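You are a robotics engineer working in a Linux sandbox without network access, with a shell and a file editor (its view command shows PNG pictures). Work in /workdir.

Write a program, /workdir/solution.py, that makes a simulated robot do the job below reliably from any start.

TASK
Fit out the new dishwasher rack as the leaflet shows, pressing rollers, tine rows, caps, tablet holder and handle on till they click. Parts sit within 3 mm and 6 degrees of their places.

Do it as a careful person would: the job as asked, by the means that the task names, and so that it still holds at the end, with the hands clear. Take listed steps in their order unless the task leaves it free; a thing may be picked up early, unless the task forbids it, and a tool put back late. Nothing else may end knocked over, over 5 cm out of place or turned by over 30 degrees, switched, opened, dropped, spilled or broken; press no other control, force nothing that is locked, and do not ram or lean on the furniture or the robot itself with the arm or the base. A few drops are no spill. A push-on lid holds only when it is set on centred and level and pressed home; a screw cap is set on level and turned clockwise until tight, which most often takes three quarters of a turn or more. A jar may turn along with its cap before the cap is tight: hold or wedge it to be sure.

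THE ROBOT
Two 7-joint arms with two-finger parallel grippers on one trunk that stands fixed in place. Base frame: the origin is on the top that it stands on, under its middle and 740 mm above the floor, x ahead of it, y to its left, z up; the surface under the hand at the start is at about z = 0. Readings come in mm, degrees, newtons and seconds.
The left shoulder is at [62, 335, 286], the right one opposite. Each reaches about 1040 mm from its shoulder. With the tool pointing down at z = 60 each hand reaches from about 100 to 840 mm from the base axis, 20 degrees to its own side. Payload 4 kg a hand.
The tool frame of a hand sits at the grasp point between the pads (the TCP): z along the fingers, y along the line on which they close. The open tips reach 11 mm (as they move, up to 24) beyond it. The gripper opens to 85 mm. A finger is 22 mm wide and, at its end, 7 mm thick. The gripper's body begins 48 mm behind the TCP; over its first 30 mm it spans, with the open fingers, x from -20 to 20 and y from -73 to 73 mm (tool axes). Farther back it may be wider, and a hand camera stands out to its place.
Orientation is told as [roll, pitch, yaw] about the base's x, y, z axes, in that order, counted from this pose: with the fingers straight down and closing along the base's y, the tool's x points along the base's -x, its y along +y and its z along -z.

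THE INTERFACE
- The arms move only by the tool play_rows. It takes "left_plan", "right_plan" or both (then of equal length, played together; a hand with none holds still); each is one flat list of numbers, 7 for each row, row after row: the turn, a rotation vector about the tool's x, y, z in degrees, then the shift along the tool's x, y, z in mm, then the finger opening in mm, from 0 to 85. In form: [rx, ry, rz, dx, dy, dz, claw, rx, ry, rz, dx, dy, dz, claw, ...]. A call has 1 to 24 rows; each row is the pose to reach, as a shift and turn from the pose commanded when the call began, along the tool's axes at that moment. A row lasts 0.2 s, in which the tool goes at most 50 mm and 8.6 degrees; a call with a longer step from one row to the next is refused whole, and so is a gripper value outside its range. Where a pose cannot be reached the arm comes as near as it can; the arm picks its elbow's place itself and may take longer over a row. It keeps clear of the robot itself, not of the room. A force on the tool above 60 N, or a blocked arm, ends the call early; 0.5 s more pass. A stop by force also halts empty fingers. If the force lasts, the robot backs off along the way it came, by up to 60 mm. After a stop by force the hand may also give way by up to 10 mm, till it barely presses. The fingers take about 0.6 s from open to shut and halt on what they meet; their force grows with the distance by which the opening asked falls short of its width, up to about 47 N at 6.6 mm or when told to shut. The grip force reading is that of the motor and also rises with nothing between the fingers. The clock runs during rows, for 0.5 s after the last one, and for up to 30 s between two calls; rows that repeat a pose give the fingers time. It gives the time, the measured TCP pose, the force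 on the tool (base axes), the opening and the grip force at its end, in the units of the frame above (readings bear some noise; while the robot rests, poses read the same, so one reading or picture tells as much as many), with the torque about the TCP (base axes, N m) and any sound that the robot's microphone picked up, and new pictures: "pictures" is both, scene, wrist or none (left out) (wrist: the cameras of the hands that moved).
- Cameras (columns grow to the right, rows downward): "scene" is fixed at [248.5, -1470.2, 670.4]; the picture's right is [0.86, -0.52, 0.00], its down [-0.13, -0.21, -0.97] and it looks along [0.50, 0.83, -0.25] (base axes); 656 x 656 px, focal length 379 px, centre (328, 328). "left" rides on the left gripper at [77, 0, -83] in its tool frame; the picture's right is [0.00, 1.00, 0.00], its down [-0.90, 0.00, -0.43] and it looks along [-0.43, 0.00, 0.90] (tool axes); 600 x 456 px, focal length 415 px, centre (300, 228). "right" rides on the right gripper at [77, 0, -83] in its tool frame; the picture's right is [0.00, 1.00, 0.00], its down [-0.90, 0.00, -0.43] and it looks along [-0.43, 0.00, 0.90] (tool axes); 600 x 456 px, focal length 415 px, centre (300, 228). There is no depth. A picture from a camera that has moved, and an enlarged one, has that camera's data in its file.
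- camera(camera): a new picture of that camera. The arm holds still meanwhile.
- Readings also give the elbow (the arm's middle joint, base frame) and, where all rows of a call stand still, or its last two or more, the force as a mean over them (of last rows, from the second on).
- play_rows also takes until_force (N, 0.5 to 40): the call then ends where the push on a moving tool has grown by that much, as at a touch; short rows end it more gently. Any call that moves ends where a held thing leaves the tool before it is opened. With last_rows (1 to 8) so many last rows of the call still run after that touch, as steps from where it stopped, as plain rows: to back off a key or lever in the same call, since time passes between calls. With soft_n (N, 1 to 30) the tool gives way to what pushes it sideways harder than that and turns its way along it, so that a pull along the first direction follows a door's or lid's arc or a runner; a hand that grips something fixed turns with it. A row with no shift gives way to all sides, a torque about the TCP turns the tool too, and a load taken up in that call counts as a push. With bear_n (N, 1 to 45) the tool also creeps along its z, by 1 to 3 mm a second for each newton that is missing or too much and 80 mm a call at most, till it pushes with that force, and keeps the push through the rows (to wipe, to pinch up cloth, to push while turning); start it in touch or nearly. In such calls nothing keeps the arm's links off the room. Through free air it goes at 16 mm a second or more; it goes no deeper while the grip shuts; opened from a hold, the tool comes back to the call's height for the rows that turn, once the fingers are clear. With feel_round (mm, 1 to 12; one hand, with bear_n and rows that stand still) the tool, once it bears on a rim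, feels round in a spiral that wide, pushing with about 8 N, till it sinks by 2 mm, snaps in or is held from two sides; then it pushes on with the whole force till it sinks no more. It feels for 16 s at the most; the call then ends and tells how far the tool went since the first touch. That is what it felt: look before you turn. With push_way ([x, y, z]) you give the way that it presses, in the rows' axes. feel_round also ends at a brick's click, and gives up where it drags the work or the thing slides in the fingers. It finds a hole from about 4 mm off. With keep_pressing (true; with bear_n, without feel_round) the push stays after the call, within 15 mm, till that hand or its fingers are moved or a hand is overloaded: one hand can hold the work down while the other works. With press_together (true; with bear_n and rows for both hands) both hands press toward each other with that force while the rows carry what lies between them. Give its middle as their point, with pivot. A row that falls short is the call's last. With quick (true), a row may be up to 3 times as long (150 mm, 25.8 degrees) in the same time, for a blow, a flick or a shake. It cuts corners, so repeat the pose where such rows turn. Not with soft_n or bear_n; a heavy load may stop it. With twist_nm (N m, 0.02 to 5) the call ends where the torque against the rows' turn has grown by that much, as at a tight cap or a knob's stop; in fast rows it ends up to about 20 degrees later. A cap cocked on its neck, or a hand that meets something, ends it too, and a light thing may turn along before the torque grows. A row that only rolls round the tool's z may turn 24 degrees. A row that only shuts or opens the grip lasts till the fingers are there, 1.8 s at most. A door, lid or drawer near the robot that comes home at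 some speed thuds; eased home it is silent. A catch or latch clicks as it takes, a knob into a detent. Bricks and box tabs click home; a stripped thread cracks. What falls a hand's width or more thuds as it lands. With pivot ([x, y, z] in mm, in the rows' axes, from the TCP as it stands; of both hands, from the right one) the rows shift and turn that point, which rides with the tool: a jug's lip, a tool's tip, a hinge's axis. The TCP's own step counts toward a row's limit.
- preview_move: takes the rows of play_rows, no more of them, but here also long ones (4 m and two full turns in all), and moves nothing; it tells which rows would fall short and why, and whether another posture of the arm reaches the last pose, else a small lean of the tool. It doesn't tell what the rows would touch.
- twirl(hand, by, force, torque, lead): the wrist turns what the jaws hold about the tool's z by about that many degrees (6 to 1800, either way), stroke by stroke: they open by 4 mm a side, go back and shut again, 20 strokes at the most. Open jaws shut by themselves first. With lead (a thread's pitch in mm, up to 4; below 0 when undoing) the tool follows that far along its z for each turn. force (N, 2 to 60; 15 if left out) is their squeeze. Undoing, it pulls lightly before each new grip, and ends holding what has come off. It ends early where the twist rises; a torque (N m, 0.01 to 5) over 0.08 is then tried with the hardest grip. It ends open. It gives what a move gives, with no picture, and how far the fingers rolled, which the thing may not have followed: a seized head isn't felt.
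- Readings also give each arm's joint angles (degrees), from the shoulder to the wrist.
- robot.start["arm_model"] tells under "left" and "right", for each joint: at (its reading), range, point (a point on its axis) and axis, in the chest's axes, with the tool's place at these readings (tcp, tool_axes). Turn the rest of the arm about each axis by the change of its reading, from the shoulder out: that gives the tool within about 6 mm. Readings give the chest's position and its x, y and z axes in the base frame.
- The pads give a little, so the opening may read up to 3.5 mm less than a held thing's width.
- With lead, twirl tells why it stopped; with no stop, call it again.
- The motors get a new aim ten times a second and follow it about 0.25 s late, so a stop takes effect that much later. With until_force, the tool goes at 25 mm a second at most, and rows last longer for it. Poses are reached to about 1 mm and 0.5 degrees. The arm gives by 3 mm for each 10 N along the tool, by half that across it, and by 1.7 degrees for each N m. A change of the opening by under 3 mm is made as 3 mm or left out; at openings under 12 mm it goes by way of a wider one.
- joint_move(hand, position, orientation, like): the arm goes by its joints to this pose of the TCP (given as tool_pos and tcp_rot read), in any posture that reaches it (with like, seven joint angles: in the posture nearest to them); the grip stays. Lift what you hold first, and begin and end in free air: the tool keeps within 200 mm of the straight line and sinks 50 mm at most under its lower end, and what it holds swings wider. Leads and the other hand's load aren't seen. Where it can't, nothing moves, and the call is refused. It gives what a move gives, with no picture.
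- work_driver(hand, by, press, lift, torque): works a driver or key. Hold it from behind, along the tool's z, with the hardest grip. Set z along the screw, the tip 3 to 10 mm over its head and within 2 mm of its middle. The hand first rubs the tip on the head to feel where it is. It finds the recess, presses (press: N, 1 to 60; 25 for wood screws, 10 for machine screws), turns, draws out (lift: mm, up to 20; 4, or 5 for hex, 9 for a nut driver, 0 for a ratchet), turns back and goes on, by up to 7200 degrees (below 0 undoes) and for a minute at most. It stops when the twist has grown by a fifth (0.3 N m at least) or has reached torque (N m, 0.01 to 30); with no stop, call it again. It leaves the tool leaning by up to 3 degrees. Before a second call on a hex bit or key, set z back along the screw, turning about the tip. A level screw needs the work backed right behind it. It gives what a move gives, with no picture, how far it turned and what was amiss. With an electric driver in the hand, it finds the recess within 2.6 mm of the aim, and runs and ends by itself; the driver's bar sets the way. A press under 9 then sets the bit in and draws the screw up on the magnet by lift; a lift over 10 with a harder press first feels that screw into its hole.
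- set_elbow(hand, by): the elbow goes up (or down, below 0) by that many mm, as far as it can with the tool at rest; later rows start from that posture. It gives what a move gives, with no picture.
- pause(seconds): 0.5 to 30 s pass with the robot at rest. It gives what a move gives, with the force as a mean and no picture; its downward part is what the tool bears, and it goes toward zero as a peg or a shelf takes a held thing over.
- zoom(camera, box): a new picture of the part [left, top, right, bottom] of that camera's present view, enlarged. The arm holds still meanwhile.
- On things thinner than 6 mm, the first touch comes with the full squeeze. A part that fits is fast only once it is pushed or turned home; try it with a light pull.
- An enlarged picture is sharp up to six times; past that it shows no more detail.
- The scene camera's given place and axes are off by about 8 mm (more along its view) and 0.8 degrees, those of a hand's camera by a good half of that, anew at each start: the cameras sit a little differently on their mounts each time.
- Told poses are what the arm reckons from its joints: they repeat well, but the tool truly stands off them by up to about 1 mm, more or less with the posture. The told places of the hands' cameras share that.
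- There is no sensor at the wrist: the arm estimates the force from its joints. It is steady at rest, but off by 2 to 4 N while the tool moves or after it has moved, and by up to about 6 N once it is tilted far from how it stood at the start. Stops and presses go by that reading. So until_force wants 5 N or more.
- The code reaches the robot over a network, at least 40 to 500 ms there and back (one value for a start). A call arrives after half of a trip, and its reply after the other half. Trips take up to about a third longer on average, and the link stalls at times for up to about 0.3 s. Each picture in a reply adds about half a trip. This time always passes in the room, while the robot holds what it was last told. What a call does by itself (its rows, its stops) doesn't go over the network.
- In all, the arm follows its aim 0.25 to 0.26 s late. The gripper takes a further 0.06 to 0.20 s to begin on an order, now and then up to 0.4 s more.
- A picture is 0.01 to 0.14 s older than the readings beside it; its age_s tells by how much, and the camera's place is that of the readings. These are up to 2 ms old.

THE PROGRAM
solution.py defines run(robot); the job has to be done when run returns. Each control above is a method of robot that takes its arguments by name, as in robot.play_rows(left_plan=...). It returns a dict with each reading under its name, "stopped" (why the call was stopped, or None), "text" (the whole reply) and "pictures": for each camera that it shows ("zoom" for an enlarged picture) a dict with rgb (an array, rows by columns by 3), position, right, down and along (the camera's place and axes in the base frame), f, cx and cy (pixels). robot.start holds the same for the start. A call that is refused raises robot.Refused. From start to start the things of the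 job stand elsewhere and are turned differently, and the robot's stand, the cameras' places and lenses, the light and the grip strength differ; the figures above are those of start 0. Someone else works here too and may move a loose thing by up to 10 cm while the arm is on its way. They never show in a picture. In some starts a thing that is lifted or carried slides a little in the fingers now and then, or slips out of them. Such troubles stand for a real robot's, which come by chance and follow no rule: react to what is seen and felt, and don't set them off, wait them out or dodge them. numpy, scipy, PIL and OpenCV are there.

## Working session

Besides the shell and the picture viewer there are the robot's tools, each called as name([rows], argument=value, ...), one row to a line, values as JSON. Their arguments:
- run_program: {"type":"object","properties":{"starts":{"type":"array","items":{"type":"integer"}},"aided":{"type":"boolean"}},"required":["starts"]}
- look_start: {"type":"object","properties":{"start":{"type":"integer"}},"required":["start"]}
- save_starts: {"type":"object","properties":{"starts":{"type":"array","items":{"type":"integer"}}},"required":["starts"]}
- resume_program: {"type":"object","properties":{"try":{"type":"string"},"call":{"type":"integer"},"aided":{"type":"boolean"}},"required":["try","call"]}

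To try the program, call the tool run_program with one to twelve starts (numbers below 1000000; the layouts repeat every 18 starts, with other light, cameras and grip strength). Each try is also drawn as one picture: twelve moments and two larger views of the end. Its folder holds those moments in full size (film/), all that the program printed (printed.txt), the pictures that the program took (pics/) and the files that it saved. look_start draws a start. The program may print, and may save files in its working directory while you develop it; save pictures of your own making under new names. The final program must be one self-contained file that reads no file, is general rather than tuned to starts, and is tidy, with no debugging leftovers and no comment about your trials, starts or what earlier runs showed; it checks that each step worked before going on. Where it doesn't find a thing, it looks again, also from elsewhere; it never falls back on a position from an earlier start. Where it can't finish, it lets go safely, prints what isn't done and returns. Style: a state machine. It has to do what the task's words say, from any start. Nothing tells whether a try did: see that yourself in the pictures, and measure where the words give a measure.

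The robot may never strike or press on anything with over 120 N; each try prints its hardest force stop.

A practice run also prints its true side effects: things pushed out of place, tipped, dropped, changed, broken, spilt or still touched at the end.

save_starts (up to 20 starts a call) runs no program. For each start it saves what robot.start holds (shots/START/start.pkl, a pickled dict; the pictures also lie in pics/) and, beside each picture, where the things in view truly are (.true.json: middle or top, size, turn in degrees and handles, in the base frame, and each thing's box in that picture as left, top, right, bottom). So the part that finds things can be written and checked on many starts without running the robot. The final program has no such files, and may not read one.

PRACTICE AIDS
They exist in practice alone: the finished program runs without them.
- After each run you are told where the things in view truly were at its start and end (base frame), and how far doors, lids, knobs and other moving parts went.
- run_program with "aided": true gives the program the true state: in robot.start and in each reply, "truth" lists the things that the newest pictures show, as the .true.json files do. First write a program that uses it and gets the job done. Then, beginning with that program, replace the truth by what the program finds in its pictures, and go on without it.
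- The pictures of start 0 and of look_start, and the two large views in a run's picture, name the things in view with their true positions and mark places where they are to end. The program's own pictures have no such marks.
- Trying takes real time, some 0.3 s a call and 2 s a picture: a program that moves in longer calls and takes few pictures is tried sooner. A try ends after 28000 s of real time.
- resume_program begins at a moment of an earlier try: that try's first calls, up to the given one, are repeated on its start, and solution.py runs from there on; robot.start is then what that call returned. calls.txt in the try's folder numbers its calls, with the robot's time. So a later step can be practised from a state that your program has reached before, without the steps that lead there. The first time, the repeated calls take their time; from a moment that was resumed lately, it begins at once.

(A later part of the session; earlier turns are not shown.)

```bash
cd /workdir && cat src/80_job.py
```

```text
# ---------------------------------------------------------------- the job

PARKED = pose((380, -620, 300), turn(Z, -90) @ POINTING_DOWN)
STEADY = np.array([0.7, 0.7, 0.3, 1, 1, 1.5])
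SEATED = np.array([1, 1, 1.5, 2, 2, 2])
DIP = np.radians([4.6, -8.0, 0.0])
LIGHT_PRESS, MOST_PRESS, MOST_TAMPS, MOST_SETBACKS = 15.0, 50.0, 2, 20


class Job:
    """The state machine. Each state is a method that returns the next state, or None at the end."""

    def __init__(self, robot):
        self.robot, self.hand = robot, Hand(robot)
        self.open_seats, self.taken_seats = [(kind, seat) for kind in LEAFLET_ORDER for seat in kind.seats], {}
        self.scene = self.part = self.plan = self.target = None
        self.setbacks, self.searches, self.checks, self.tries, self.tamps, self.shunned = 0, 0, 0, 0, 0, []

    # ------------------------------------------------------------ helpers

    @property
    def kind(self):
        return self.open_seats[0][0]

    @property
    def host(self):
        """What the next part goes on."""
        return next((part for part in self.scene.fitted if part.kind is self.kind.host), self.scene.rack)

    def seat(self):
        return self.host.pose @ self.open_seats[0][1]

    def setback(self, what, then):
        """Notes that something went wrong, and goes on to a state unless that has happened too often."""
        print(f"{self.kind.name}: {what}" if self.open_seats else what)
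        self.setbacks += 1
        if self.part:
            self.part.setbacks += 1
        if self.setbacks > MOST_SETBACKS:
            raise Stuck("too many setbacks")
        return then

    def overview(self, distance=500, spacing=240, lanes=(-120,), lean=0.0):
        """Pictures that cover the bench."""
        spots = [BENCH_AXES @ (along, across, 0) for k, across in enumerate(lanes)
                 for along in np.arange(970, 200, -spacing)[::(-1) ** k]]
        return [self.hand.look(spot, lean * ACROSS - Z, distance, -ALONG) for spot in spots]

    def close_views(self, part):
        """Pictures of a part from both its broad sides, or from both its ends if it lies."""
        axis = 2 if abs(part.pose[2, 2]) < 0.7 else int(part.shape.size[:2].argmin())
        way, distance = unit(part.pose[:3, axis] * [1, 1, 0]), 185 + 0.6 * part.shape.reach
        return way, [self.hand.look(part.middle(), side * 0.8 * way - Z, distance, part=part) for side in (-1, 1)]

    def look_about(self, spot):
        """Brings the scene up to date round a spot."""
        self.scene.update([self.hand.look(spot * [1, 1, 0], side * 0.25 * ALONG - Z, 360) for side in (-1, 1)])

    def adopt(self, plan):
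        self.plan, self.target = plan, inverse(self.host.pose) @ plan.end

    def goal(self, height=0.0):
        """The tool's pose that puts the held part so high above its next place."""
        where = self.host.pose @ self.target if self.plan.is_seating else self.plan.end
        return shifted(where @ inverse(self.hand.held.pose), height * Z)

    def height(self):
        return self.hand.tool[2, 3] - self.goal()[2, 3]

    def withdraw(self, gap):
        """Opens the fingers and takes them up and away."""
        hand = self.hand
        hand.held = None
        hand.grip(gap)
        clear = shifted(hand.tool, ENTRY * way_out(hand.tool))
        hand.move(clear, step=8.0)
        hand.move(hand.above(clear, HOVER - ENTRY), step=25.0)
        hand.grip(OPEN)

    def touch_top(self, tool, gap):
        """Brings the fingertips down on a part, which they should meet at about this pose."""
        self.hand.grip(gap)
        self.hand.travel(self.hand.above(tool, 20))
        self.hand.creep(shifted(tool, 10 * Z))
        self.hand.touch(14)

    def on_seat(self):
        """The state that comes next if the part is on its seat, and None if it is not."""
        if self.kind.crown and self.tamps < MOST_TAMPS:
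            return self.tamp if self.kind.stands_on(self.part.pose, self.seat()) else None
        return self.count if self.kind.is_at(self.part.pose, self.seat()) else None

    def is_home(self, part, views):
        """Fits a part to the views near its seat, and tells whether it is seen there."""
        part.expect(self.scene.rack.pose @ part.seat, SEATED)
        self.scene.refit(part, views, (3, 1.2, 0.6))
        return part.support > GONE and part.kind.is_at(part.pose, part.anchor)

    # ------------------------------------------------------------ states: finding things

    def park(self):
        """Takes the right arm out of the way."""
        Arm(self.robot, "right").move(shifted(PARKED, (70, 290, 0)), PARKED)
        return self.survey

    def survey(self):
        """Finds the large things, measures the camera's mount on the rack, and finds the parts."""
        hand, views = self.hand, self.overview(lean=0.1 * (self.setbacks % 3))
        hand.camera.balance(views)
        rack = find_rack(views)
        hand.scene = Scene(rack, [], find_leaflet(views))
        spot = rack.pose[:3, 3] + 20 * Z
        closer = [hand.look(spot, toward - Z, distance, down) for toward, distance, down in (
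            (0.5 * ALONG, 380, -ACROSS), (0.5 * ACROSS, 380, ACROSS), (-0.45 * ALONG, 380, -ALONG), (0.3 * ACROSS, 260, -ACROSS))]
        rack.expect(standing(rack.pose), STANDING)
        fit(views + closer, [rack], (), (18, 10, 5, 2.5, 1.2, 0.6), calibrate=True)
        if rack.support < SURE:
            hand.scene, hand.camera.mount, hand.camera.lens = None, hand.camera.told, 1.0
            return self.setback("the rack was not made out", self.survey)
        self.scene = hand.scene = Scene(rack, find_trays(views), find_leaflet(views))
        self.scene.update(views)
        return self.choose

    def choose(self):
        """Picks the loose part to deal with next."""
        if not self.open_seats:
            return self.check
        parts = [part for part in self.scene.loose if part.kind is self.kind]
        if not parts:
            return self.search
        self.part = min(parts, key=lambda part: (
            part.setbacks // 2, not part.is_sure, part.kind.nearest_rest(part.pose)[0], norm(part.middle() - SHOULDER)))
        return self.inspect

    def search(self):
        """Looks over the whole bench again, each time from elsewhere."""
        ways = [(500, 240, (-120,), 0.0), (340, 150, (-220, 0), 0.0), (400, 190, (-120, 120), 0.4), (300, 130, (-230, -60), -0.3)]
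        self.part, self.searches = None, self.searches + 1
        self.scene.update(self.overview(*ways[(self.searches - 1) % len(ways)]))
        if self.searches > 2 * len(ways):
            raise Stuck(f"no {self.kind.name} was found")
        return self.choose

    def look_round(self):
        """Looks from farther off at where the part was last."""
        self.look_about(self.part.middle())
        return self.choose

    def back_off(self):
        """Rises from whatever the hand has met, and looks at what is there."""
        hand, spot = self.hand, self.hand.tool[:3, 3]
        hand.move(hand.above(hand.tool, 30), step=10.0)
        self.setback("the way was blocked", None)
        if not self.scene:
            return self.survey
        self.look_about(spot)
        if hand.held:
            return self.replan if self.part.setbacks % 2 else self.put_aside
        self.shunned += [self.plan.grip] if self.plan else []
        return self.choose

    def find_rack_again(self):
        """Finds the rack after it has been moved."""
        scene, spot = self.scene, self.scene.rack.pose[:3, 3]
        views = [self.hand.look(spot + side * 60 * ALONG, 0.2 * ACROSS - Z, 430, side * ALONG) for side in (-1, 1)]
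        rack = find_rack(views, scene.tall)
        if rack.support > FAINT:
            scene.move_rack(standing(rack.pose))
            scene.follow_rack(views)
        scene.update(views)
        return self.setback("the rack was not where it had been", self.replan if self.hand.held else self.choose)

    def inspect(self):
        """Looks closely at the part from two sides."""
        part, scene = self.part, self.scene
        way, views = self.close_views(part)
        scene.loose.remove(part)
        found = scene.identify(self.kind, [part.pose, *scene.guesses_round(part, views)], views, part.is_turned * part.pose[:3, 2])
        if found.support < (FAINT if part.is_sure else LIKELY) or scene.overlaps(found):
            scene.ruled_out += [] if part.is_sure else [part]
            return self.setback("it is not where it was seen", self.look_round) if part.is_sure else self.look_round
        part.pose, part.is_sure = found.pose, True
        scene.loose.append(part)
        scene.update(views, part)
        scene.level(part, views)
        if abs(part.pose[2, 2]) < 0.7 and abs(part.pose[:3, 2] @ way) < 0.6:
            return self.setback("it lies otherwise than it seemed", self.inspect)
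        return self.prepare

    # ------------------------------------------------------------ states: moving a part

    def prepare(self):
        """Plans the part's next move."""
        if self.on_seat():
            self.scene.loose.remove(self.part)
            self.hand.heard, self.target = "", self.open_seats[0][1]
            return self.on_seat()
        plan = plan_move(self.scene, self.part, self.seat(), self.shunned)
        if not plan:
            return self.setback("no way to take it was found", self.drag)
        self.part.pose = plan.start
        self.adopt(plan)
        return self.grasp

    def drag(self):
        """Drags a part that the fingers cannot get round to where they have more room."""
        spot, shift = plan_drag(self.scene, self.part)
        tool, has_room = plan_touch(self.scene, self.part, spot, 0, 48, self.hand.joints)
        if not has_room:
            self.part.setbacks += 1
            return self.look_round
        self.touch_top(tool, 0)
        self.hand.creep(shifted(self.hand.tool, shift - 0.7 * Z), force=12.0)
        self.part.pose = shifted(self.part.pose, (self.hand.tool - tool)[:3, 3] * [1, 1, 0])
        self.withdraw(0)
        return self.look_round

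    def grasp(self):
        """Makes sure from just above that the part is still there, goes down round it and shuts the fingers."""
        hand, part, plan = self.hand, self.part, self.plan
        tool = part.pose @ plan.grip
        hand.travel(hand.above(shifted(tool, ENTRY * way_out(tool)), HOVER - ENTRY))
        part.expect(part.pose, STEADY)
        self.scene.refit(part, [hand.picture()], (2.5, 1.2, 0.6))
        if part.support < FAINT or apart(part.pose, part.anchor)[0] > 2.5:
            part.pose = part.anchor
            return self.miss("it has moved")
        tool = part.pose @ plan.grip
        hand.grip(plan.start_gap)
        hand.creep(shifted(tool, ENTRY * way_out(tool)))
        hand.creep(tool, step=4.0)
        if apart(hand.tool, tool)[0] > 2.5:
            self.withdraw(plan.start_gap)
            return self.miss("the fingers met something")
        hand.settle(tool)
        hand.grip(plan.hold.width - (4 if self.kind is BASKET else 9))
        if not -3.0 < hand.width - plan.hold.width < 2.5:
            self.withdraw(plan.start_gap)
            return self.miss("the fingers did not close on it")
        self.scene.loose.remove(part)
        self.tries = 0
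        hand.held = Body(part.kind, part.shape, inverse(plan.grip), GRIPPED, in_hand=True)
        hand.creep(shifted(hand.tool, 15 * Z), force=15.0)
        return self.carry

    def miss(self, what):
        self.shunned.append(self.plan.grip)
        return self.setback(what, self.inspect)

    def carry(self):
        """Takes the part to above its next place."""
        hand = self.hand
        hand.travel(hand.above(self.goal(), self.kind.lead + 25))
        view = hand.picture()
        if hand.has_slid(view, self.plan.hold):
            return self.setback("it slid in the fingers", self.replan)
        if not self.plan.is_seating:
            return self.set_down
        if hand.held.support < GONE:
            return self.setback("it is not seen in the fingers", self.put_aside)
        return self.align if self.scene.follow_rack([view]) else self.find_rack_again

    def replan(self, to_seat=True):
        """Plans anew for the part as it is held now."""
        seat = self.seat() if to_seat else None
        plan = plan_onward(self.scene, self.part, self.plan.hold, inverse(self.hand.held.pose), seat)
        if plan:
            self.adopt(plan)
        elif self.plan.is_seating:
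            self.plan.is_seating, self.plan.end = False, self.part.pose
        return self.carry

    def put_aside(self):
        self.shunned.append(self.plan.grip)
        return self.replan(to_seat=False)

    def lose(self):
        """Deals with a part that has left the fingers."""
        hand = self.hand
        self.part.pose = hand.tool @ hand.held.pose
        self.withdraw(hand.gap)
        return self.setback("it slipped out", self.look_round)

    def set_down(self):
        """Sets the part down on the bench, to be taken up anew."""
        hand = self.hand
        hand.creep(self.goal(6))
        hand.creep(self.goal(0.3 if hand.held.support > FAINT else -3), step=1.5)
        self.part.pose = hand.tool @ hand.held.pose
        self.scene.loose.append(self.part)
        self.withdraw(self.plan.end_gap)
        return self.inspect

    # ------------------------------------------------------------ states: fitting a part

    def align(self):
        """Brings the part to just above its seat, and measures both in one picture."""
        hand = self.hand
        hand.creep(self.goal(self.kind.lead + 8))
        view = hand.picture()
        if hand.has_slid(view, self.plan.hold) or self.height() > self.kind.lead + 14:
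            hand.move(hand.above(hand.tool, 20), step=10.0)
            return self.setback("it could not be brought to its seat", self.replan)
        self.scene.follow_rack([view], (2, 0.6))
        if self.kind.host:
            self.scene.follow_part(self.host, [view])
        hand.heard = ""
        return self.press_on if self.kind.crown else self.ease_in

    def press_on(self):
        """Lowers the part till it touches, feels for the seat if need be, and presses lightly, so that it stays put in the grip."""
        hand, lead = self.hand, self.kind.lead
        hand.move(self.goal(lead + 3), step=5.0)
        hand.settle(self.goal(lead + 3))
        hand.touch(lead + 6)
        if self.height() > (NEARLY_HOME if self.tries else lead - 1.2):
            hand.feel()
        hand.press(min(LIGHT_PRESS, 0.5 * hand.squeeze), self.goal(-1.5)[2, 3])
        return self.release if CLICK in hand.heard else self.judge

    def ease_in(self):
        """Dips a corner of a part that does not click into its seat, draws it against the walls, rights and lowers it."""
        hand, kind, axes = self.hand, self.kind, self.scene.rack.pose[:3, :3]
        upright = self.host.pose @ self.target
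        tilted = nudged(upright, np.r_[0, 0, 0, axes @ DIP])

        def tool(where, aside, height):
            lift = upright[2, 3] + kind.lead + height - apply(where, kind.shape.skin)[:, 2].min()
            return shifted(where, axes @ (aside, aside, lift)) @ inverse(hand.held.pose)

        hand.move(tool(tilted, 2.5, 4), step=8.0)
        hand.settle(tool(tilted, 2.5, 4))
        if (hand.creep(tool(tilted, 2.5, -4), step=1.5) and hand.move(tool(tilted, -1.3, -4), step=1.5)
                and hand.creep(tool(upright, -1.3, -4), step=3.0, force=12.0)):
            hand.move(tool(upright, 0, -4), step=3.0)
            for _ in range(2):
                if self.height() > 2:
                    hand.touch(self.height() + 3, max(1.5, kind.lead / 20))
        return self.judge

    def judge(self):
        """Looks whether the part has gone far enough onto its seat to be let go."""
        hand, view = self.hand, self.hand.picture()
        hand.has_slid(view, self.plan.hold)
        self.scene.follow_rack([view])
        return self.release if self.kind.stands_on(hand.tool @ hand.held.pose, self.seat(), 2.2) else self.retry

    def retry(self):
        """Lifts a part that has not gone on, to try again or to take it anew; it may be the wrong way up."""
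        hand, kind, self.tries = self.hand, self.kind, self.tries + 1
        is_last = self.tries == (2 if kind.crown else 3)
        if is_last and kind in (CAP, HANDLE) and self.height() > kind.lead - 2:
            hand.held.expect(kind.end_for_end(hand.held.pose), GRIPPED)
            self.part.is_turned = True
        hand.move(hand.above(hand.tool, 20), step=10.0)
        return self.setback("it did not go on its seat", self.put_aside if is_last else self.replan)

    def release(self):
        self.part.pose, self.tamps = self.host.pose @ self.target, 0
        self.withdraw(self.plan.end_gap)
        return self.count if CLICK in self.hand.heard else self.verify

    def verify(self):
        """Looks how a part that has not clicked sits on its seat."""
        scene, part = self.scene, self.part
        views = self.close_views(part)[1]
        scene.follow_rack(views, (2, 0.6), [part])
        part.expect(part.pose, SEATED)
        scene.refit(part, views, (3, 1.2, 0.6))
        if part.support > GONE and self.on_seat():
            return self.on_seat()
        scene.loose.append(part)
        self.shunned += [self.plan.grip] if self.plan else []
        return self.setback("it is not home", self.inspect)

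    def tamp(self):
        """Presses the part home from above with the fingertips."""
        hand, (height, gap), self.tamps = self.hand, self.kind.crown, self.tamps + 1
        self.part.pose = self.host.pose @ self.target
        tool = plan_touch(self.scene, self.part, apply(self.part.pose, height * Z), gap, 16, hand.joints)[0]
        self.touch_top(tool, gap)
        hand.press(MOST_PRESS, tool[2, 3] - 3)
        self.withdraw(gap)
        return self.count if CLICK in hand.heard else self.verify

    def count(self):
        """Takes the part as fitted."""
        scene, part = self.scene, self.part
        print(f"fitted a {self.kind.name}")
        if self.kind.crown:
            part.pose = self.host.pose @ self.target
        part.seat = inverse(scene.rack.pose) @ part.pose
        scene.fitted.append(part)
        self.taken_seats[part] = self.open_seats.pop(0)
        self.setbacks, self.searches, self.tamps, self.shunned = 0, 0, 0, []
        return self.choose

    # ------------------------------------------------------------ states: ending

    def check(self):
        """Looks whether all the parts still sit on the rack."""
        scene, self.part, self.checks = self.scene, None, self.checks + 1
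        views = [self.hand.look(scene.rack.pose[:3, 3] + 30 * Z, side * 0.3 * ALONG - Z, 330) for side in (-1, 1)]
        scene.follow_rack(views)
        for part in list(scene.fitted):
            if not (self.is_home(part, views) or self.is_home(part, self.close_views(part)[1])):
                print(f"a {part.kind.name} is no longer on its seat")
                scene.fitted.remove(part)
                self.open_seats.append(self.taken_seats.pop(part))
        return self.choose if self.open_seats and self.checks < 3 else self.finish

    def give_up(self):
        """Sets down what the hand holds."""
        if self.hand.held:
            self.hand.move(self.hand.above(self.hand.tool, 20), step=10.0)
            self.put_aside()
            self.hand.travel(self.hand.above(self.goal(), 30))
            self.set_down()
        return self.finish

    def finish(self):
        """Takes the hand clear and tells what is left."""
        left = [kind.name for kind, _ in self.open_seats]
        print("not fitted: " + ", ".join(left) if left else "the rack is fitted out")
        self.hand.move(shifted(self.hand.tool, max(250 - self.hand.tool[2, 3], 0) * Z), step=25.0)

    def advance(self, state):
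        """Runs a state and gives the next one, also when it breaks off."""
        try:
            return state()
        except Slipped:
            return self.finish if state == self.give_up else self.lose
        except Blocked:
            return self.finish if state == self.give_up else self.back_off
        except (Stuck, self.robot.Refused) as reason:
            print(f"stopping: {reason}")
            return {self.give_up: self.finish, self.finish: None}.get(state, self.give_up)


def run(robot):
    job = Job(robot)
    state = job.park
    while state:
        state = job.advance(state)
```

```bash
cd /workdir && cat src/50_arm.py src/70_hand.py && cat dev/debug.py && cat dev/x4.py
```

```text
# ---------------------------------------------------------------- the arm

SHOULDER = np.array([60.0, 330.0, 285.7])
UPPER_ARM, FOREARM, HAND, REACH = 420.8, 314.4, 309.5, 726.0
LINK_RADIUS, BULGE = 49.0, 28.0
POINTING_DOWN = np.diag([-1.0, 1.0, -1.0])
FLANGE = np.diag([-1.0, -1.0, 1.0])
CLICK, TOUCH = "snap", 7.0


def tool_at(joints):
    """The left tool's pose at these joint angles."""
    upper = turn(Z, -joints[0]) @ turn(Y, joints[1])
    fore = upper @ turn(Z, joints[2]) @ turn(Y, joints[3])
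    hand = fore @ turn(Z, joints[4]) @ turn(Y, joints[5]) @ turn(Z, joints[6])
    return pose(SHOULDER + UPPER_ARM * upper[:, 2] + FOREARM * fore[:, 2] + HAND * hand[:, 2], hand @ FLANGE)


def wrist_at(tools):
    """Where the wrist is at the tool's poses, from the shoulder."""
    return tools[..., :3, 3] - HAND * tools[..., :3, 2] - SHOULDER


def within_reach(tool):
    """The pose, drawn level toward the shoulder as far as the arm needs that."""
    wrist = wrist_at(tool)
    most = math.sqrt(max(REACH ** 2 - wrist[2] ** 2, 0))
    return shifted(tool, wrist * [1, 1, 0] * min(most / max(norm(wrist[:2]), 1) - 1, 0))


def postures(tools, bodies=()):
    """For each of the tool's poses: the joint angles with the elbow up, and the arm's ease.

    That is how far the joints are from any limit, and the links from the wall and from a leaflet among the bodies.
    """
    wrist = wrist_at(tools)
    span, azimuth = np.linalg.norm(wrist, axis=1), np.arctan2(wrist[:, 1], wrist[:, 0])
    elbow = np.arccos(np.clip((span ** 2 - UPPER_ARM ** 2 - FOREARM ** 2) / (2 * UPPER_ARM * FOREARM), -1, 1))
    lean = (np.arctan2(np.hypot(wrist[:, 0], wrist[:, 1]), wrist[:, 2])
            - np.arctan2(FOREARM * np.sin(elbow), UPPER_ARM + FOREARM * np.cos(elbow)))
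    fore = Rotation.from_euler("ZY", np.column_stack([azimuth, lean + elbow])).as_matrix()
    hand = fore.transpose(0, 2, 1) @ tools[:, :3, :3] @ FLANGE
    sign = np.where(hand[:, 0, 2] < -0.1 * np.abs(hand[:, 1, 2]), -1, 1)
    joints = np.degrees(np.column_stack([
        -azimuth, lean, 0 * lean, elbow, np.arctan2(sign * hand[:, 1, 2], sign * hand[:, 0, 2]),
        sign * np.arccos(np.clip(hand[:, 2, 2], -1, 1)), np.arctan2(sign * hand[:, 2, 1], -sign * hand[:, 2, 0])]))
    ease = [REACH + 3 - span, (span - 262) / 2, 111 - np.abs(joints[:, 5]), 162 - np.abs(joints[:, 6]), 100 - np.abs(joints[:, 0])]
    middle = wrist - FOREARM * fore[:, :, 2]
    axis = [share * middle for share in np.geomspace(0.15, 1, 10)]
    axis += [point + BULGE * fore[:, :, 1] for point in axis]
    axis += [middle + share * (wrist - middle) + side * BULGE * fore[:, :, 1] for share in np.linspace(0, 1, 6) for side in (-1, 1)]
    ease += [BACK_WALL - LINK_RADIUS - (SHOULDER + point) @ ACROSS for point in axis[-12:]]
    for leaflet in (body for body in bodies if body.shape is LEAFLET):
        ease += [leaflet.distance(SHOULDER + point) - LINK_RADIUS for point in axis]
    return joints, np.min(ease, axis=0)


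def steps_between(start, end, step):
    distance, angle = apart(end, start)
    n = max(1, math.ceil(max(distance / step, angle / min(8.0, step / 3))))
    return [nudged(start, difference(end, start) * (k + 1) / n) for k in range(n)]


class Arm:
    """An arm's readings and moves. Each move is reckoned from where the tool is measured to be."""

    def __init__(self, robot, side):
        self.robot, self.side, self.gap, self.heard = robot, side, OPEN, ""
        self.read(robot.start)
        self.idle = self.force

    def read(self, reply):
        angles = Rotation.from_euler("xyz", reply[self.side + "_tcp_rot"], degrees=True)
        self.tool = pose(reply[self.side + "_tool_pos"], angles.as_matrix() @ POINTING_DOWN)
        self.force = np.array(reply[self.side + "_wrist_force"], float)
        self.joints = np.array(reply[self.side + "_joint angles"], float)
        self.width, self.squeeze = reply[self.side + "_finger_gap"], reply[self.side + "_grip_force"]
        self.stopped = reply.get("stopped")
        self.heard += str(reply.get("heard") or "")

    def play(self, poses, **options):
        back, rows = inverse(self.tool), []
        for step in (back @ p for p in poses):
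            rows += [*np.degrees(turn_vector(step[:3, :3])), *step[:3, 3], self.gap]
        self.read(self.robot.play_rows(**{self.side + "_plan": [float(v) for v in rows]}, **options))

    def move(self, *targets, step=45.0, **options):
        """Goes through the targets in straight lines, and tells whether it came to the last."""
        while True:
            rows = [(k, p) for k, target in enumerate(targets)
                    for p in steps_between(targets[k - 1] if k else self.tool, target, step)]
            rows.append(rows[-1])
            self.play([p for _, p in rows[:24]], **options)
            distance, angle = apart(self.tool, rows[:24][-1][1])
            if self.stopped or distance > 8 or angle > 3:
                return False
            if len(rows) <= 25:
                return True
            targets = targets[rows[24][0]:]

    def swing(self, target, joints):
        """Goes to a pose by a joint move, in the posture nearest to these angles, and tells whether it came there."""
        angles = Rotation.from_matrix(target[:3, :3] @ POINTING_DOWN).as_euler("xyz", degrees=True)
        try:
            self.read(self.robot.joint_move(
                hand=self.side, position=target[:3, 3].tolist(), orientation=angles.tolist(), like=joints.tolist()))
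        except self.robot.Refused:
            return self.move(target)
        return not self.stopped

    def settle(self, target):
        """Takes out what a move has left of the way to the target; so short a move tends to overshoot."""
        for _ in range(2):
            if max(apart(self.tool, target)) > 0.4:
                self.move(nudged(self.tool, 0.55 * difference(target, self.tool)), step=10.0)

    def shift(self, by, **options):
        return self.move(shifted(self.tool, by), **options)

    def grip(self, gap):
        self.gap = float(np.clip(gap, 0, OPEN))
        self.play([self.tool])

    def feel(self):
        """Bears down lightly and feels round till what the hand holds sinks in."""
        self.play([self.tool] * 2, bear_n=12.0, feel_round=4.0, push_way=(-self.tool[2, :3]).tolist())

    def touch(self, depth, step=1.5):
        """Goes straight down by this much at most, till the hand or its load touches."""
        self.idle = self.force
        self.shift(-depth * Z, step=step, until_force=TOUCH)

    def press(self, most, lowest):
        """After a touch, presses harder step by step and yields sideways, till a click or a limit; then lets up."""
        give = 0.15 * (Z + self.tool[2, 2] * self.tool[:3, 2])
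        for _ in range(14):
            load = self.force - self.idle
            if CLICK not in self.heard and load[2] < most and self.tool[2, 3] > lowest:
                self.shift(0.1 * load * [1, 1, 0] - np.clip(most + 1 - load[2], 3, 9) * give)
        for _ in range(2):
            load = self.force - self.idle
            if load[2] > 6:
                self.shift(0.1 * load * [1, 1, 0] + 1.2 * (load[2] - 2) * give)


# ---------------------------------------------------------------- moving about and looking

CLEARANCE, HEADROOM = 20.0, 102.0
LONGEST_LEG = np.array([45, 45, 45, 45, 50, 45, 100])
GRIPPED = np.array([0.8, 0.4, 0.8, 0.7, 2, 1.5])
SLID = np.array([4, 0.5, 4, 3, 12, 6])


class Stuck(Exception):
    """The job cannot go on."""


class Slipped(Exception):
    """The part has left the fingers."""


class Blocked(Exception):
    """The hand or the arm has met something on its way."""


class Hand(Arm):
    """The left arm with its camera. It keeps clear of what the scene knows, and may hold a part."""

    def __init__(self, robot):
        self.scene, self.held, self.aims = None, None, []
        super().__init__(robot, "left")
        self.camera = Camera(inverse(self.tool) @ picture_pose(robot.start["pictures"]["left"]))

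    def read(self, reply):
        super().read(reply)
        if self.held and self.width < self.gap + 1.0:
            raise Slipped

    def picture(self):
        return View(self.robot.camera(camera="left")["pictures"]["left"], self.camera, self.width, self.held)

    def has_slid(self, view, hold):
        """Measures how the part sits in the fingers, and tells whether that has changed.

        Gloss and shade can hide some of a part, and much of a cap, so its colour where none should be counts most.
        """
        held, before = self.held, self.held.anchor

        def tried(where, spread, reaches):
            held.expect(where, spread)
            fit([view], [held], (), reaches)
            return merit(held, [view], ()), copy.copy(held)

        steady, starts = tried(before, GRIPPED, (1.5, 0.6))[1], [before]
        if steady.support < FAINT:
            pivot, down = apply(before, hold.middle), -self.tool[2, :3] * [1, 0, 1]
            starts += [pose(pivot + sunk * down, turn(Y, angle)) @ pose(-pivot) @ before
                       for sunk in (-7, 0, 7, 14) for angle in range(-96, 97, 16)]
        moved = max((tried(where, SLID, (6, 3, 1.2, 0.6)) for where in starts), key=lambda found: found[0])[1]
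        scale = view.f / view.project(apply(view.tool, steady.middle()))[1]
        beyond = view.covered([moved]) & ~view.covered([steady, view.foreground[0]], 0.7 * scale)
        area = view.suits(held.shape.colour)[beyond].sum() / scale ** 2
        gain = 0.1 if area > 10 else 1.0 if held.kind is CAP else 0.18
        slid = moved.support > max(steady.support + gain, FAINT)
        best = moved if slid else steady
        held.support, held.pose, held.anchor = best.support, best.pose, best.pose if slid else before
        return slid

    def lack(self, tools, least=0.0):
        """How much higher the hand and its load have to be, at each pose, to clear what is known and a least height."""
        points = [PALM_POINTS[::2], finger_corners(round(self.width))]
        if self.held:
            points.append(apply(self.held.pose, self.held.shape.corners[:, ::2]).reshape(-1, 3))
        points = placed(tools, np.vstack(points).astype(np.float32))
        room = bench_terrain(self.scene.bodies(), CLEARANCE).above(points) if self.scene else points[..., 2] - LEAFLET_SIZE[1]
        return np.maximum(np.maximum(CLEARANCE - room, least - points[..., 2]).max(1), 0)

    def above(self, tool, least=0.0):
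        """The pose straight above a pose, by at least so much, at which the hand is clear of things."""
        return within_reach(shifted(tool, max(least, self.lack(tool[None])[0]) * Z))

    def travel(self, target):
        """Goes by its joints to above a pose, higher than any part can stand, and gently down from there."""
        end = postures(target[None])[0][0]
        legs = 1 + int((np.abs(end - self.joints) / LONGEST_LEG).max())
        joints = np.linspace(self.joints, end, 12 * legs + 1)
        tools = np.array([self.tool, *map(tool_at, joints[1:-1]), target])
        lack, ticks = self.lack(tools, HEADROOM), np.arange(len(tools))
        lifts = lack + maximum_filter1d(lack - np.interp(ticks, ticks[::12], lack[::12]), 25)
        way = [within_reach(shifted(tool, lift * Z)) for tool, lift in zip(tools[::12], lifts[::12])]
        if lifts[0] > 3 and not self.move(way[0]) and self.stopped:
            raise Blocked
        if not all(self.swing(tool, like) for tool, like in zip(way[1:], joints[12::12])):
            raise Blocked
        if apart(self.tool, target)[0] > 3 and not self.creep(target):
            raise Blocked

    def creep(self, *targets, step=5.0, force=TOUCH):
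        """Moves slowly, and stops at a touch; tells whether it got through untouched."""
        return self.move(*targets, step=step, until_force=force)

    def look(self, spot, toward, distance, down=None, part=None):
        """A picture of a spot from about this direction and distance; down is where its lower edge should lie.

        A viewpoint that was not reached stays among the aims, and is avoided from then on.
        """
        ways = [unit(toward)] + [turn(Z, a) @ turn(Y, tilt) @ -Z for tilt in range(10, 60, 12) for a in range(0, 360, 30)]
        eyes, costs = [], []
        for way in ways:
            cost = angle_between(way, toward)
            if part:
                things = [(b.shape, b.pose) for b in self.scene.near(spot, 0) if b is not part]
                cost += 100 * hidden_from(spot - distance * way, part.skin()[::7], things).mean()
            for roll in range(0, 360, 15):
                axes = frame_along(way) @ turn(Z, roll)
                for farther in (0, 40, 90):
                    eyes.append(pose(spot - (distance + farther) * way, axes))
                    costs.append(cost + 0.25 * farther + (0 if down is None else 0.4 * angle_between(axes[:, 1], down)))
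        tools = np.array(eyes) @ inverse(self.camera.mount)
        joints, ease = postures(tools, self.scene.tall if self.scene else ())
        costs = np.array(costs) + 0.06 * np.abs(joints - self.joints).max(1) + 0.5 * np.maximum(15 - ease, 0) + 1000 * (ease < 3)
        costs += sum(60 * (np.abs(tools - aim)[:, :3] < [0.4, 0.4, 0.4, 60]).all((1, 2)) for aim in self.aims)
        order = np.argsort(costs)[:800]
        lack = self.lack(tools[order])
        best = (costs[order] + 5 * lack + 0.12 * self.lack(tools[order], HEADROOM)).argmin()
        self.aims.append(tools[order[best]])
        self.travel(shifted(self.aims[-1], lack[best] * Z))
        self.aims.pop()
        return self.picture()


# ======== debug
import pickle, time, traceback, sys
np.set_printoptions(precision=1,suppress=True,linewidth=200)
DEG=np.array([1,1,1,57.3,57.3,57.3])
LOG=open('log.txt','w')
def log(*a): print(*a,file=LOG,flush=True)
_print=print
def print(*a,**k):
    _print(*a,**k)
    if 'file' not in k: _print('>>>',*a,file=LOG,flush=True)
class Spy:
    def __init__(s,r): s.r=r; s.n=0; s.truth=None; s.start=r.start; s.Refused=r.Refused; s.t=0
    def __getattr__(s,k):
        f=getattr(s.r,k)
        def g(**kw):
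            s.n+=1; rep=f(**kw); s.t=rep.get('t',s.t)
            if rep.get('truth'): s.truth=rep['truth']
            if k!='camera' and 'left_tool_pos' in rep:
                ex={a:b for a,b in rep.items() if (' ' in a and 'joint' not in a and 'chest' not in a and 'so far' not in a and 'mean f' not in a and 'stopped in' not in a and 'allow' not in a) or a in('heard','stopped') and b}
                log('    #%d %s %s n=%d p%s F%s w%.1f/%.0f %s'%(s.n,k[:4],({a:b for a,b in kw.items() if 'plan' not in a} or '') if k!='joint_move' else '',len(kw.get('left_plan',()))//7,np.array(rep['left_tool_pos']),np.array(rep['left_wrist_force']),rep['left_finger_gap'],rep['left_grip_force'],ex or ''))
                j=np.array(rep['left_joint angles']); s.j=j
                if JOB and JOB[0].scene:
                    el=np.array(rep['left_elbow']); d=JOB[0].scene.tall[-1].distance(SHOULDER+np.linspace(.1,1,20)[:,None]*(el-SHOULDER)).min()
                    if d<62 or abs(j[2])>45 and j[1]>45: log('      LINK %.0f j%s'%(d,j))
            elif k=='camera': log('    #%d camera'%s.n)
            return rep
        return g
def nm(b): return getattr(b.kind,'name',b.kind)
_fit=fit
def fit(views,bodies,others=(),reaches=(3.0,1.2,0.6),calibrate=False):
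    _fit(views,bodies,others,reaches,calibrate)
    caller=sys._getframe(1).f_code.co_name
    if caller=='refit': caller=sys._getframe(2).f_code.co_name
    if caller=='tried' and bodies[0].in_hand: caller='held'
    if caller=='tried' and bodies[0].kind=='rack': caller='follow'
    if caller=='follow' and reaches==(10,4) or caller=='held' and sys._getframe(2).f_code.co_name!='has_slid': return
    if caller in('fitted',) or (caller=='tried' and sys._getframe(3).f_code.co_name!='inspect' and sys._getframe(4).f_code.co_name!='inspect' and sys._getframe(5).f_code.co_name!='inspect'): return
    for b in bodies:
        if caller=='update' and b.support>.7: continue
        ex=''
        if caller=='tried': ex='z%s hol %s'%(b.pose[:3,2],np.array([(1 if m[3] else -1)*h*100 for v in views for m in b.shape.marks for h in [v.unevenness(b,m,[])] if h is not None]))
        log('      fit %s %s sup %.2f n%d d%s at%s %s'%(caller,nm(b),b.support,b.seen,difference(b.pose,b.anchor)*DEG,b.middle(),ex))
def desc(kind,p):
    if not p: return 'NONE'
    a,b=p.start@p.grip,p.end@p.grip
    f=lambda t:'%d%s/%d'%(angle_between(t[:3,2],-Z),'u' if t[2,0]>0 else 'd',abs(np.degrees(np.arcsin(t[2,1]))))
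    return '%s%.1f h%d %s>%s g%d,%d part-in-tool %s pick %s place %s'%('S' if p.is_seating else 'r%d:'%kind.nearest_rest(p.end)[0],p.cost,kind.holds.index(p.hold),f(a),f(b),p.start_gap,p.end_gap,apply(inverse(p.grip),p.hold.middle),a[:3,3],b[:3,3])
_picture=Hand.picture
def picture(self):
    v=_picture(self); v.n=self.robot.n; v.gap=self.width; SEEN.append(v); return v
Hand.picture=picture
SEEN=[]; JOB=[]
def lite(b): return None if b is None else (nm(b),b.pose,b.in_hand)
def run(robot):
    robot=Spy(robot); job=Job(robot); JOB.append(job); state=job.park; t0=time.process_time(); R=[]
    if ONLY: job.open_seats=[s for s in job.open_seats if s[0] in ONLY]
    try:
        while state:
            name=state.__name__; log('== %s  #%d t=%.0f cpu=%.0f'%(name,robot.n,robot.t,time.process_time()-t0))
            held=job.hand.held
            state=job.advance(state)
            if name=="prepare" and state==job.grasp: log("   plan",desc(job.kind,job.plan))
            if (name=='judge' or name=='press_on' and state==job.release) and job.hand.held: log('   off goal',name[0],difference(job.hand.tool,job.goal())*DEG,job.hand.heard)
            if name=='survey' and job.scene: log('   cam',difference(job.hand.camera.mount,job.hand.camera.told)*DEG,job.hand.camera.lens,[(nm(b)[-4:],round(b.support,2)) for b in job.scene.bodies() ])
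            if name in('inspect','verify','count') and robot.truth and job.part:
                T=robot.truth['things'] if isinstance(robot.truth,dict) else robot.truth
                t=min(T,key=lambda t:norm(job.part.middle()-t['centre'])); log('   truth',t['name'],job.part.middle()-t['centre'],t['tilt'],'mine %.0f'%angle_between(job.part.pose[:3,2],Z),t['foot_top_z'])
            if job.scene:
                c=job.hand.camera
                R.append(dict(state=name,n=robot.n,views=[(v.n,v.gap,v.tool) for v in SEEN],cam=(c.told,c.mount,c.lens,c.cast),loose=[lite(b) for b in job.scene.loose],fitted=[lite(b) for b in job.scene.fitted],big=[lite(b) for b in [job.scene.rack,*job.scene.trays,*job.scene.tall]],held=lite(job.hand.held or held),part=lite(job.part),seats=len(job.open_seats)))
                pickle.dump(R,open('rec.pkl','wb'))
            del SEEN[:]
            if STOP and len(job.open_seats)<=STOP: break
    except Exception:
        log(traceback.format_exc()); _print(traceback.format_exc()[-700:])
STOP=0; ONLY=None
ONLY=[BASKET,DIVIDER]
FLAG=[0]
_play=Arm.play
def play(self,poses,**o):
    _play(self,poses,**o)
    if FLAG[0]:
        self.robot.camera(camera='left'); T=self.robot.truth; T=T['things'] if isinstance(T,dict) else T
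        T={t['name']:t for t in T}; r=T.get('wire rack frame'); j=JOB[0]; b=T.get(j.kind.name)
        if r and b:
            log('      TRUE rack',np.array(r['centre']),r.get('yaw'),r['tilt'],'part',np.array(b['centre']),b.get('yaw'),b['tilt'],b['foot_top_z'],'mine-true',apply(self.tool@self.held.pose,j.kind.shape.middle)-b['centre'] if self.held else '')
Arm.play=play
def flagged(f):
    @functools.wraps(f)
    def g(self):
        FLAG[0]=1
        try: return f(self)
        finally: FLAG[0]=0
    return g
Job.ease_in=flagged(Job.ease_in); Job.retry=flagged(Job.retry)
```

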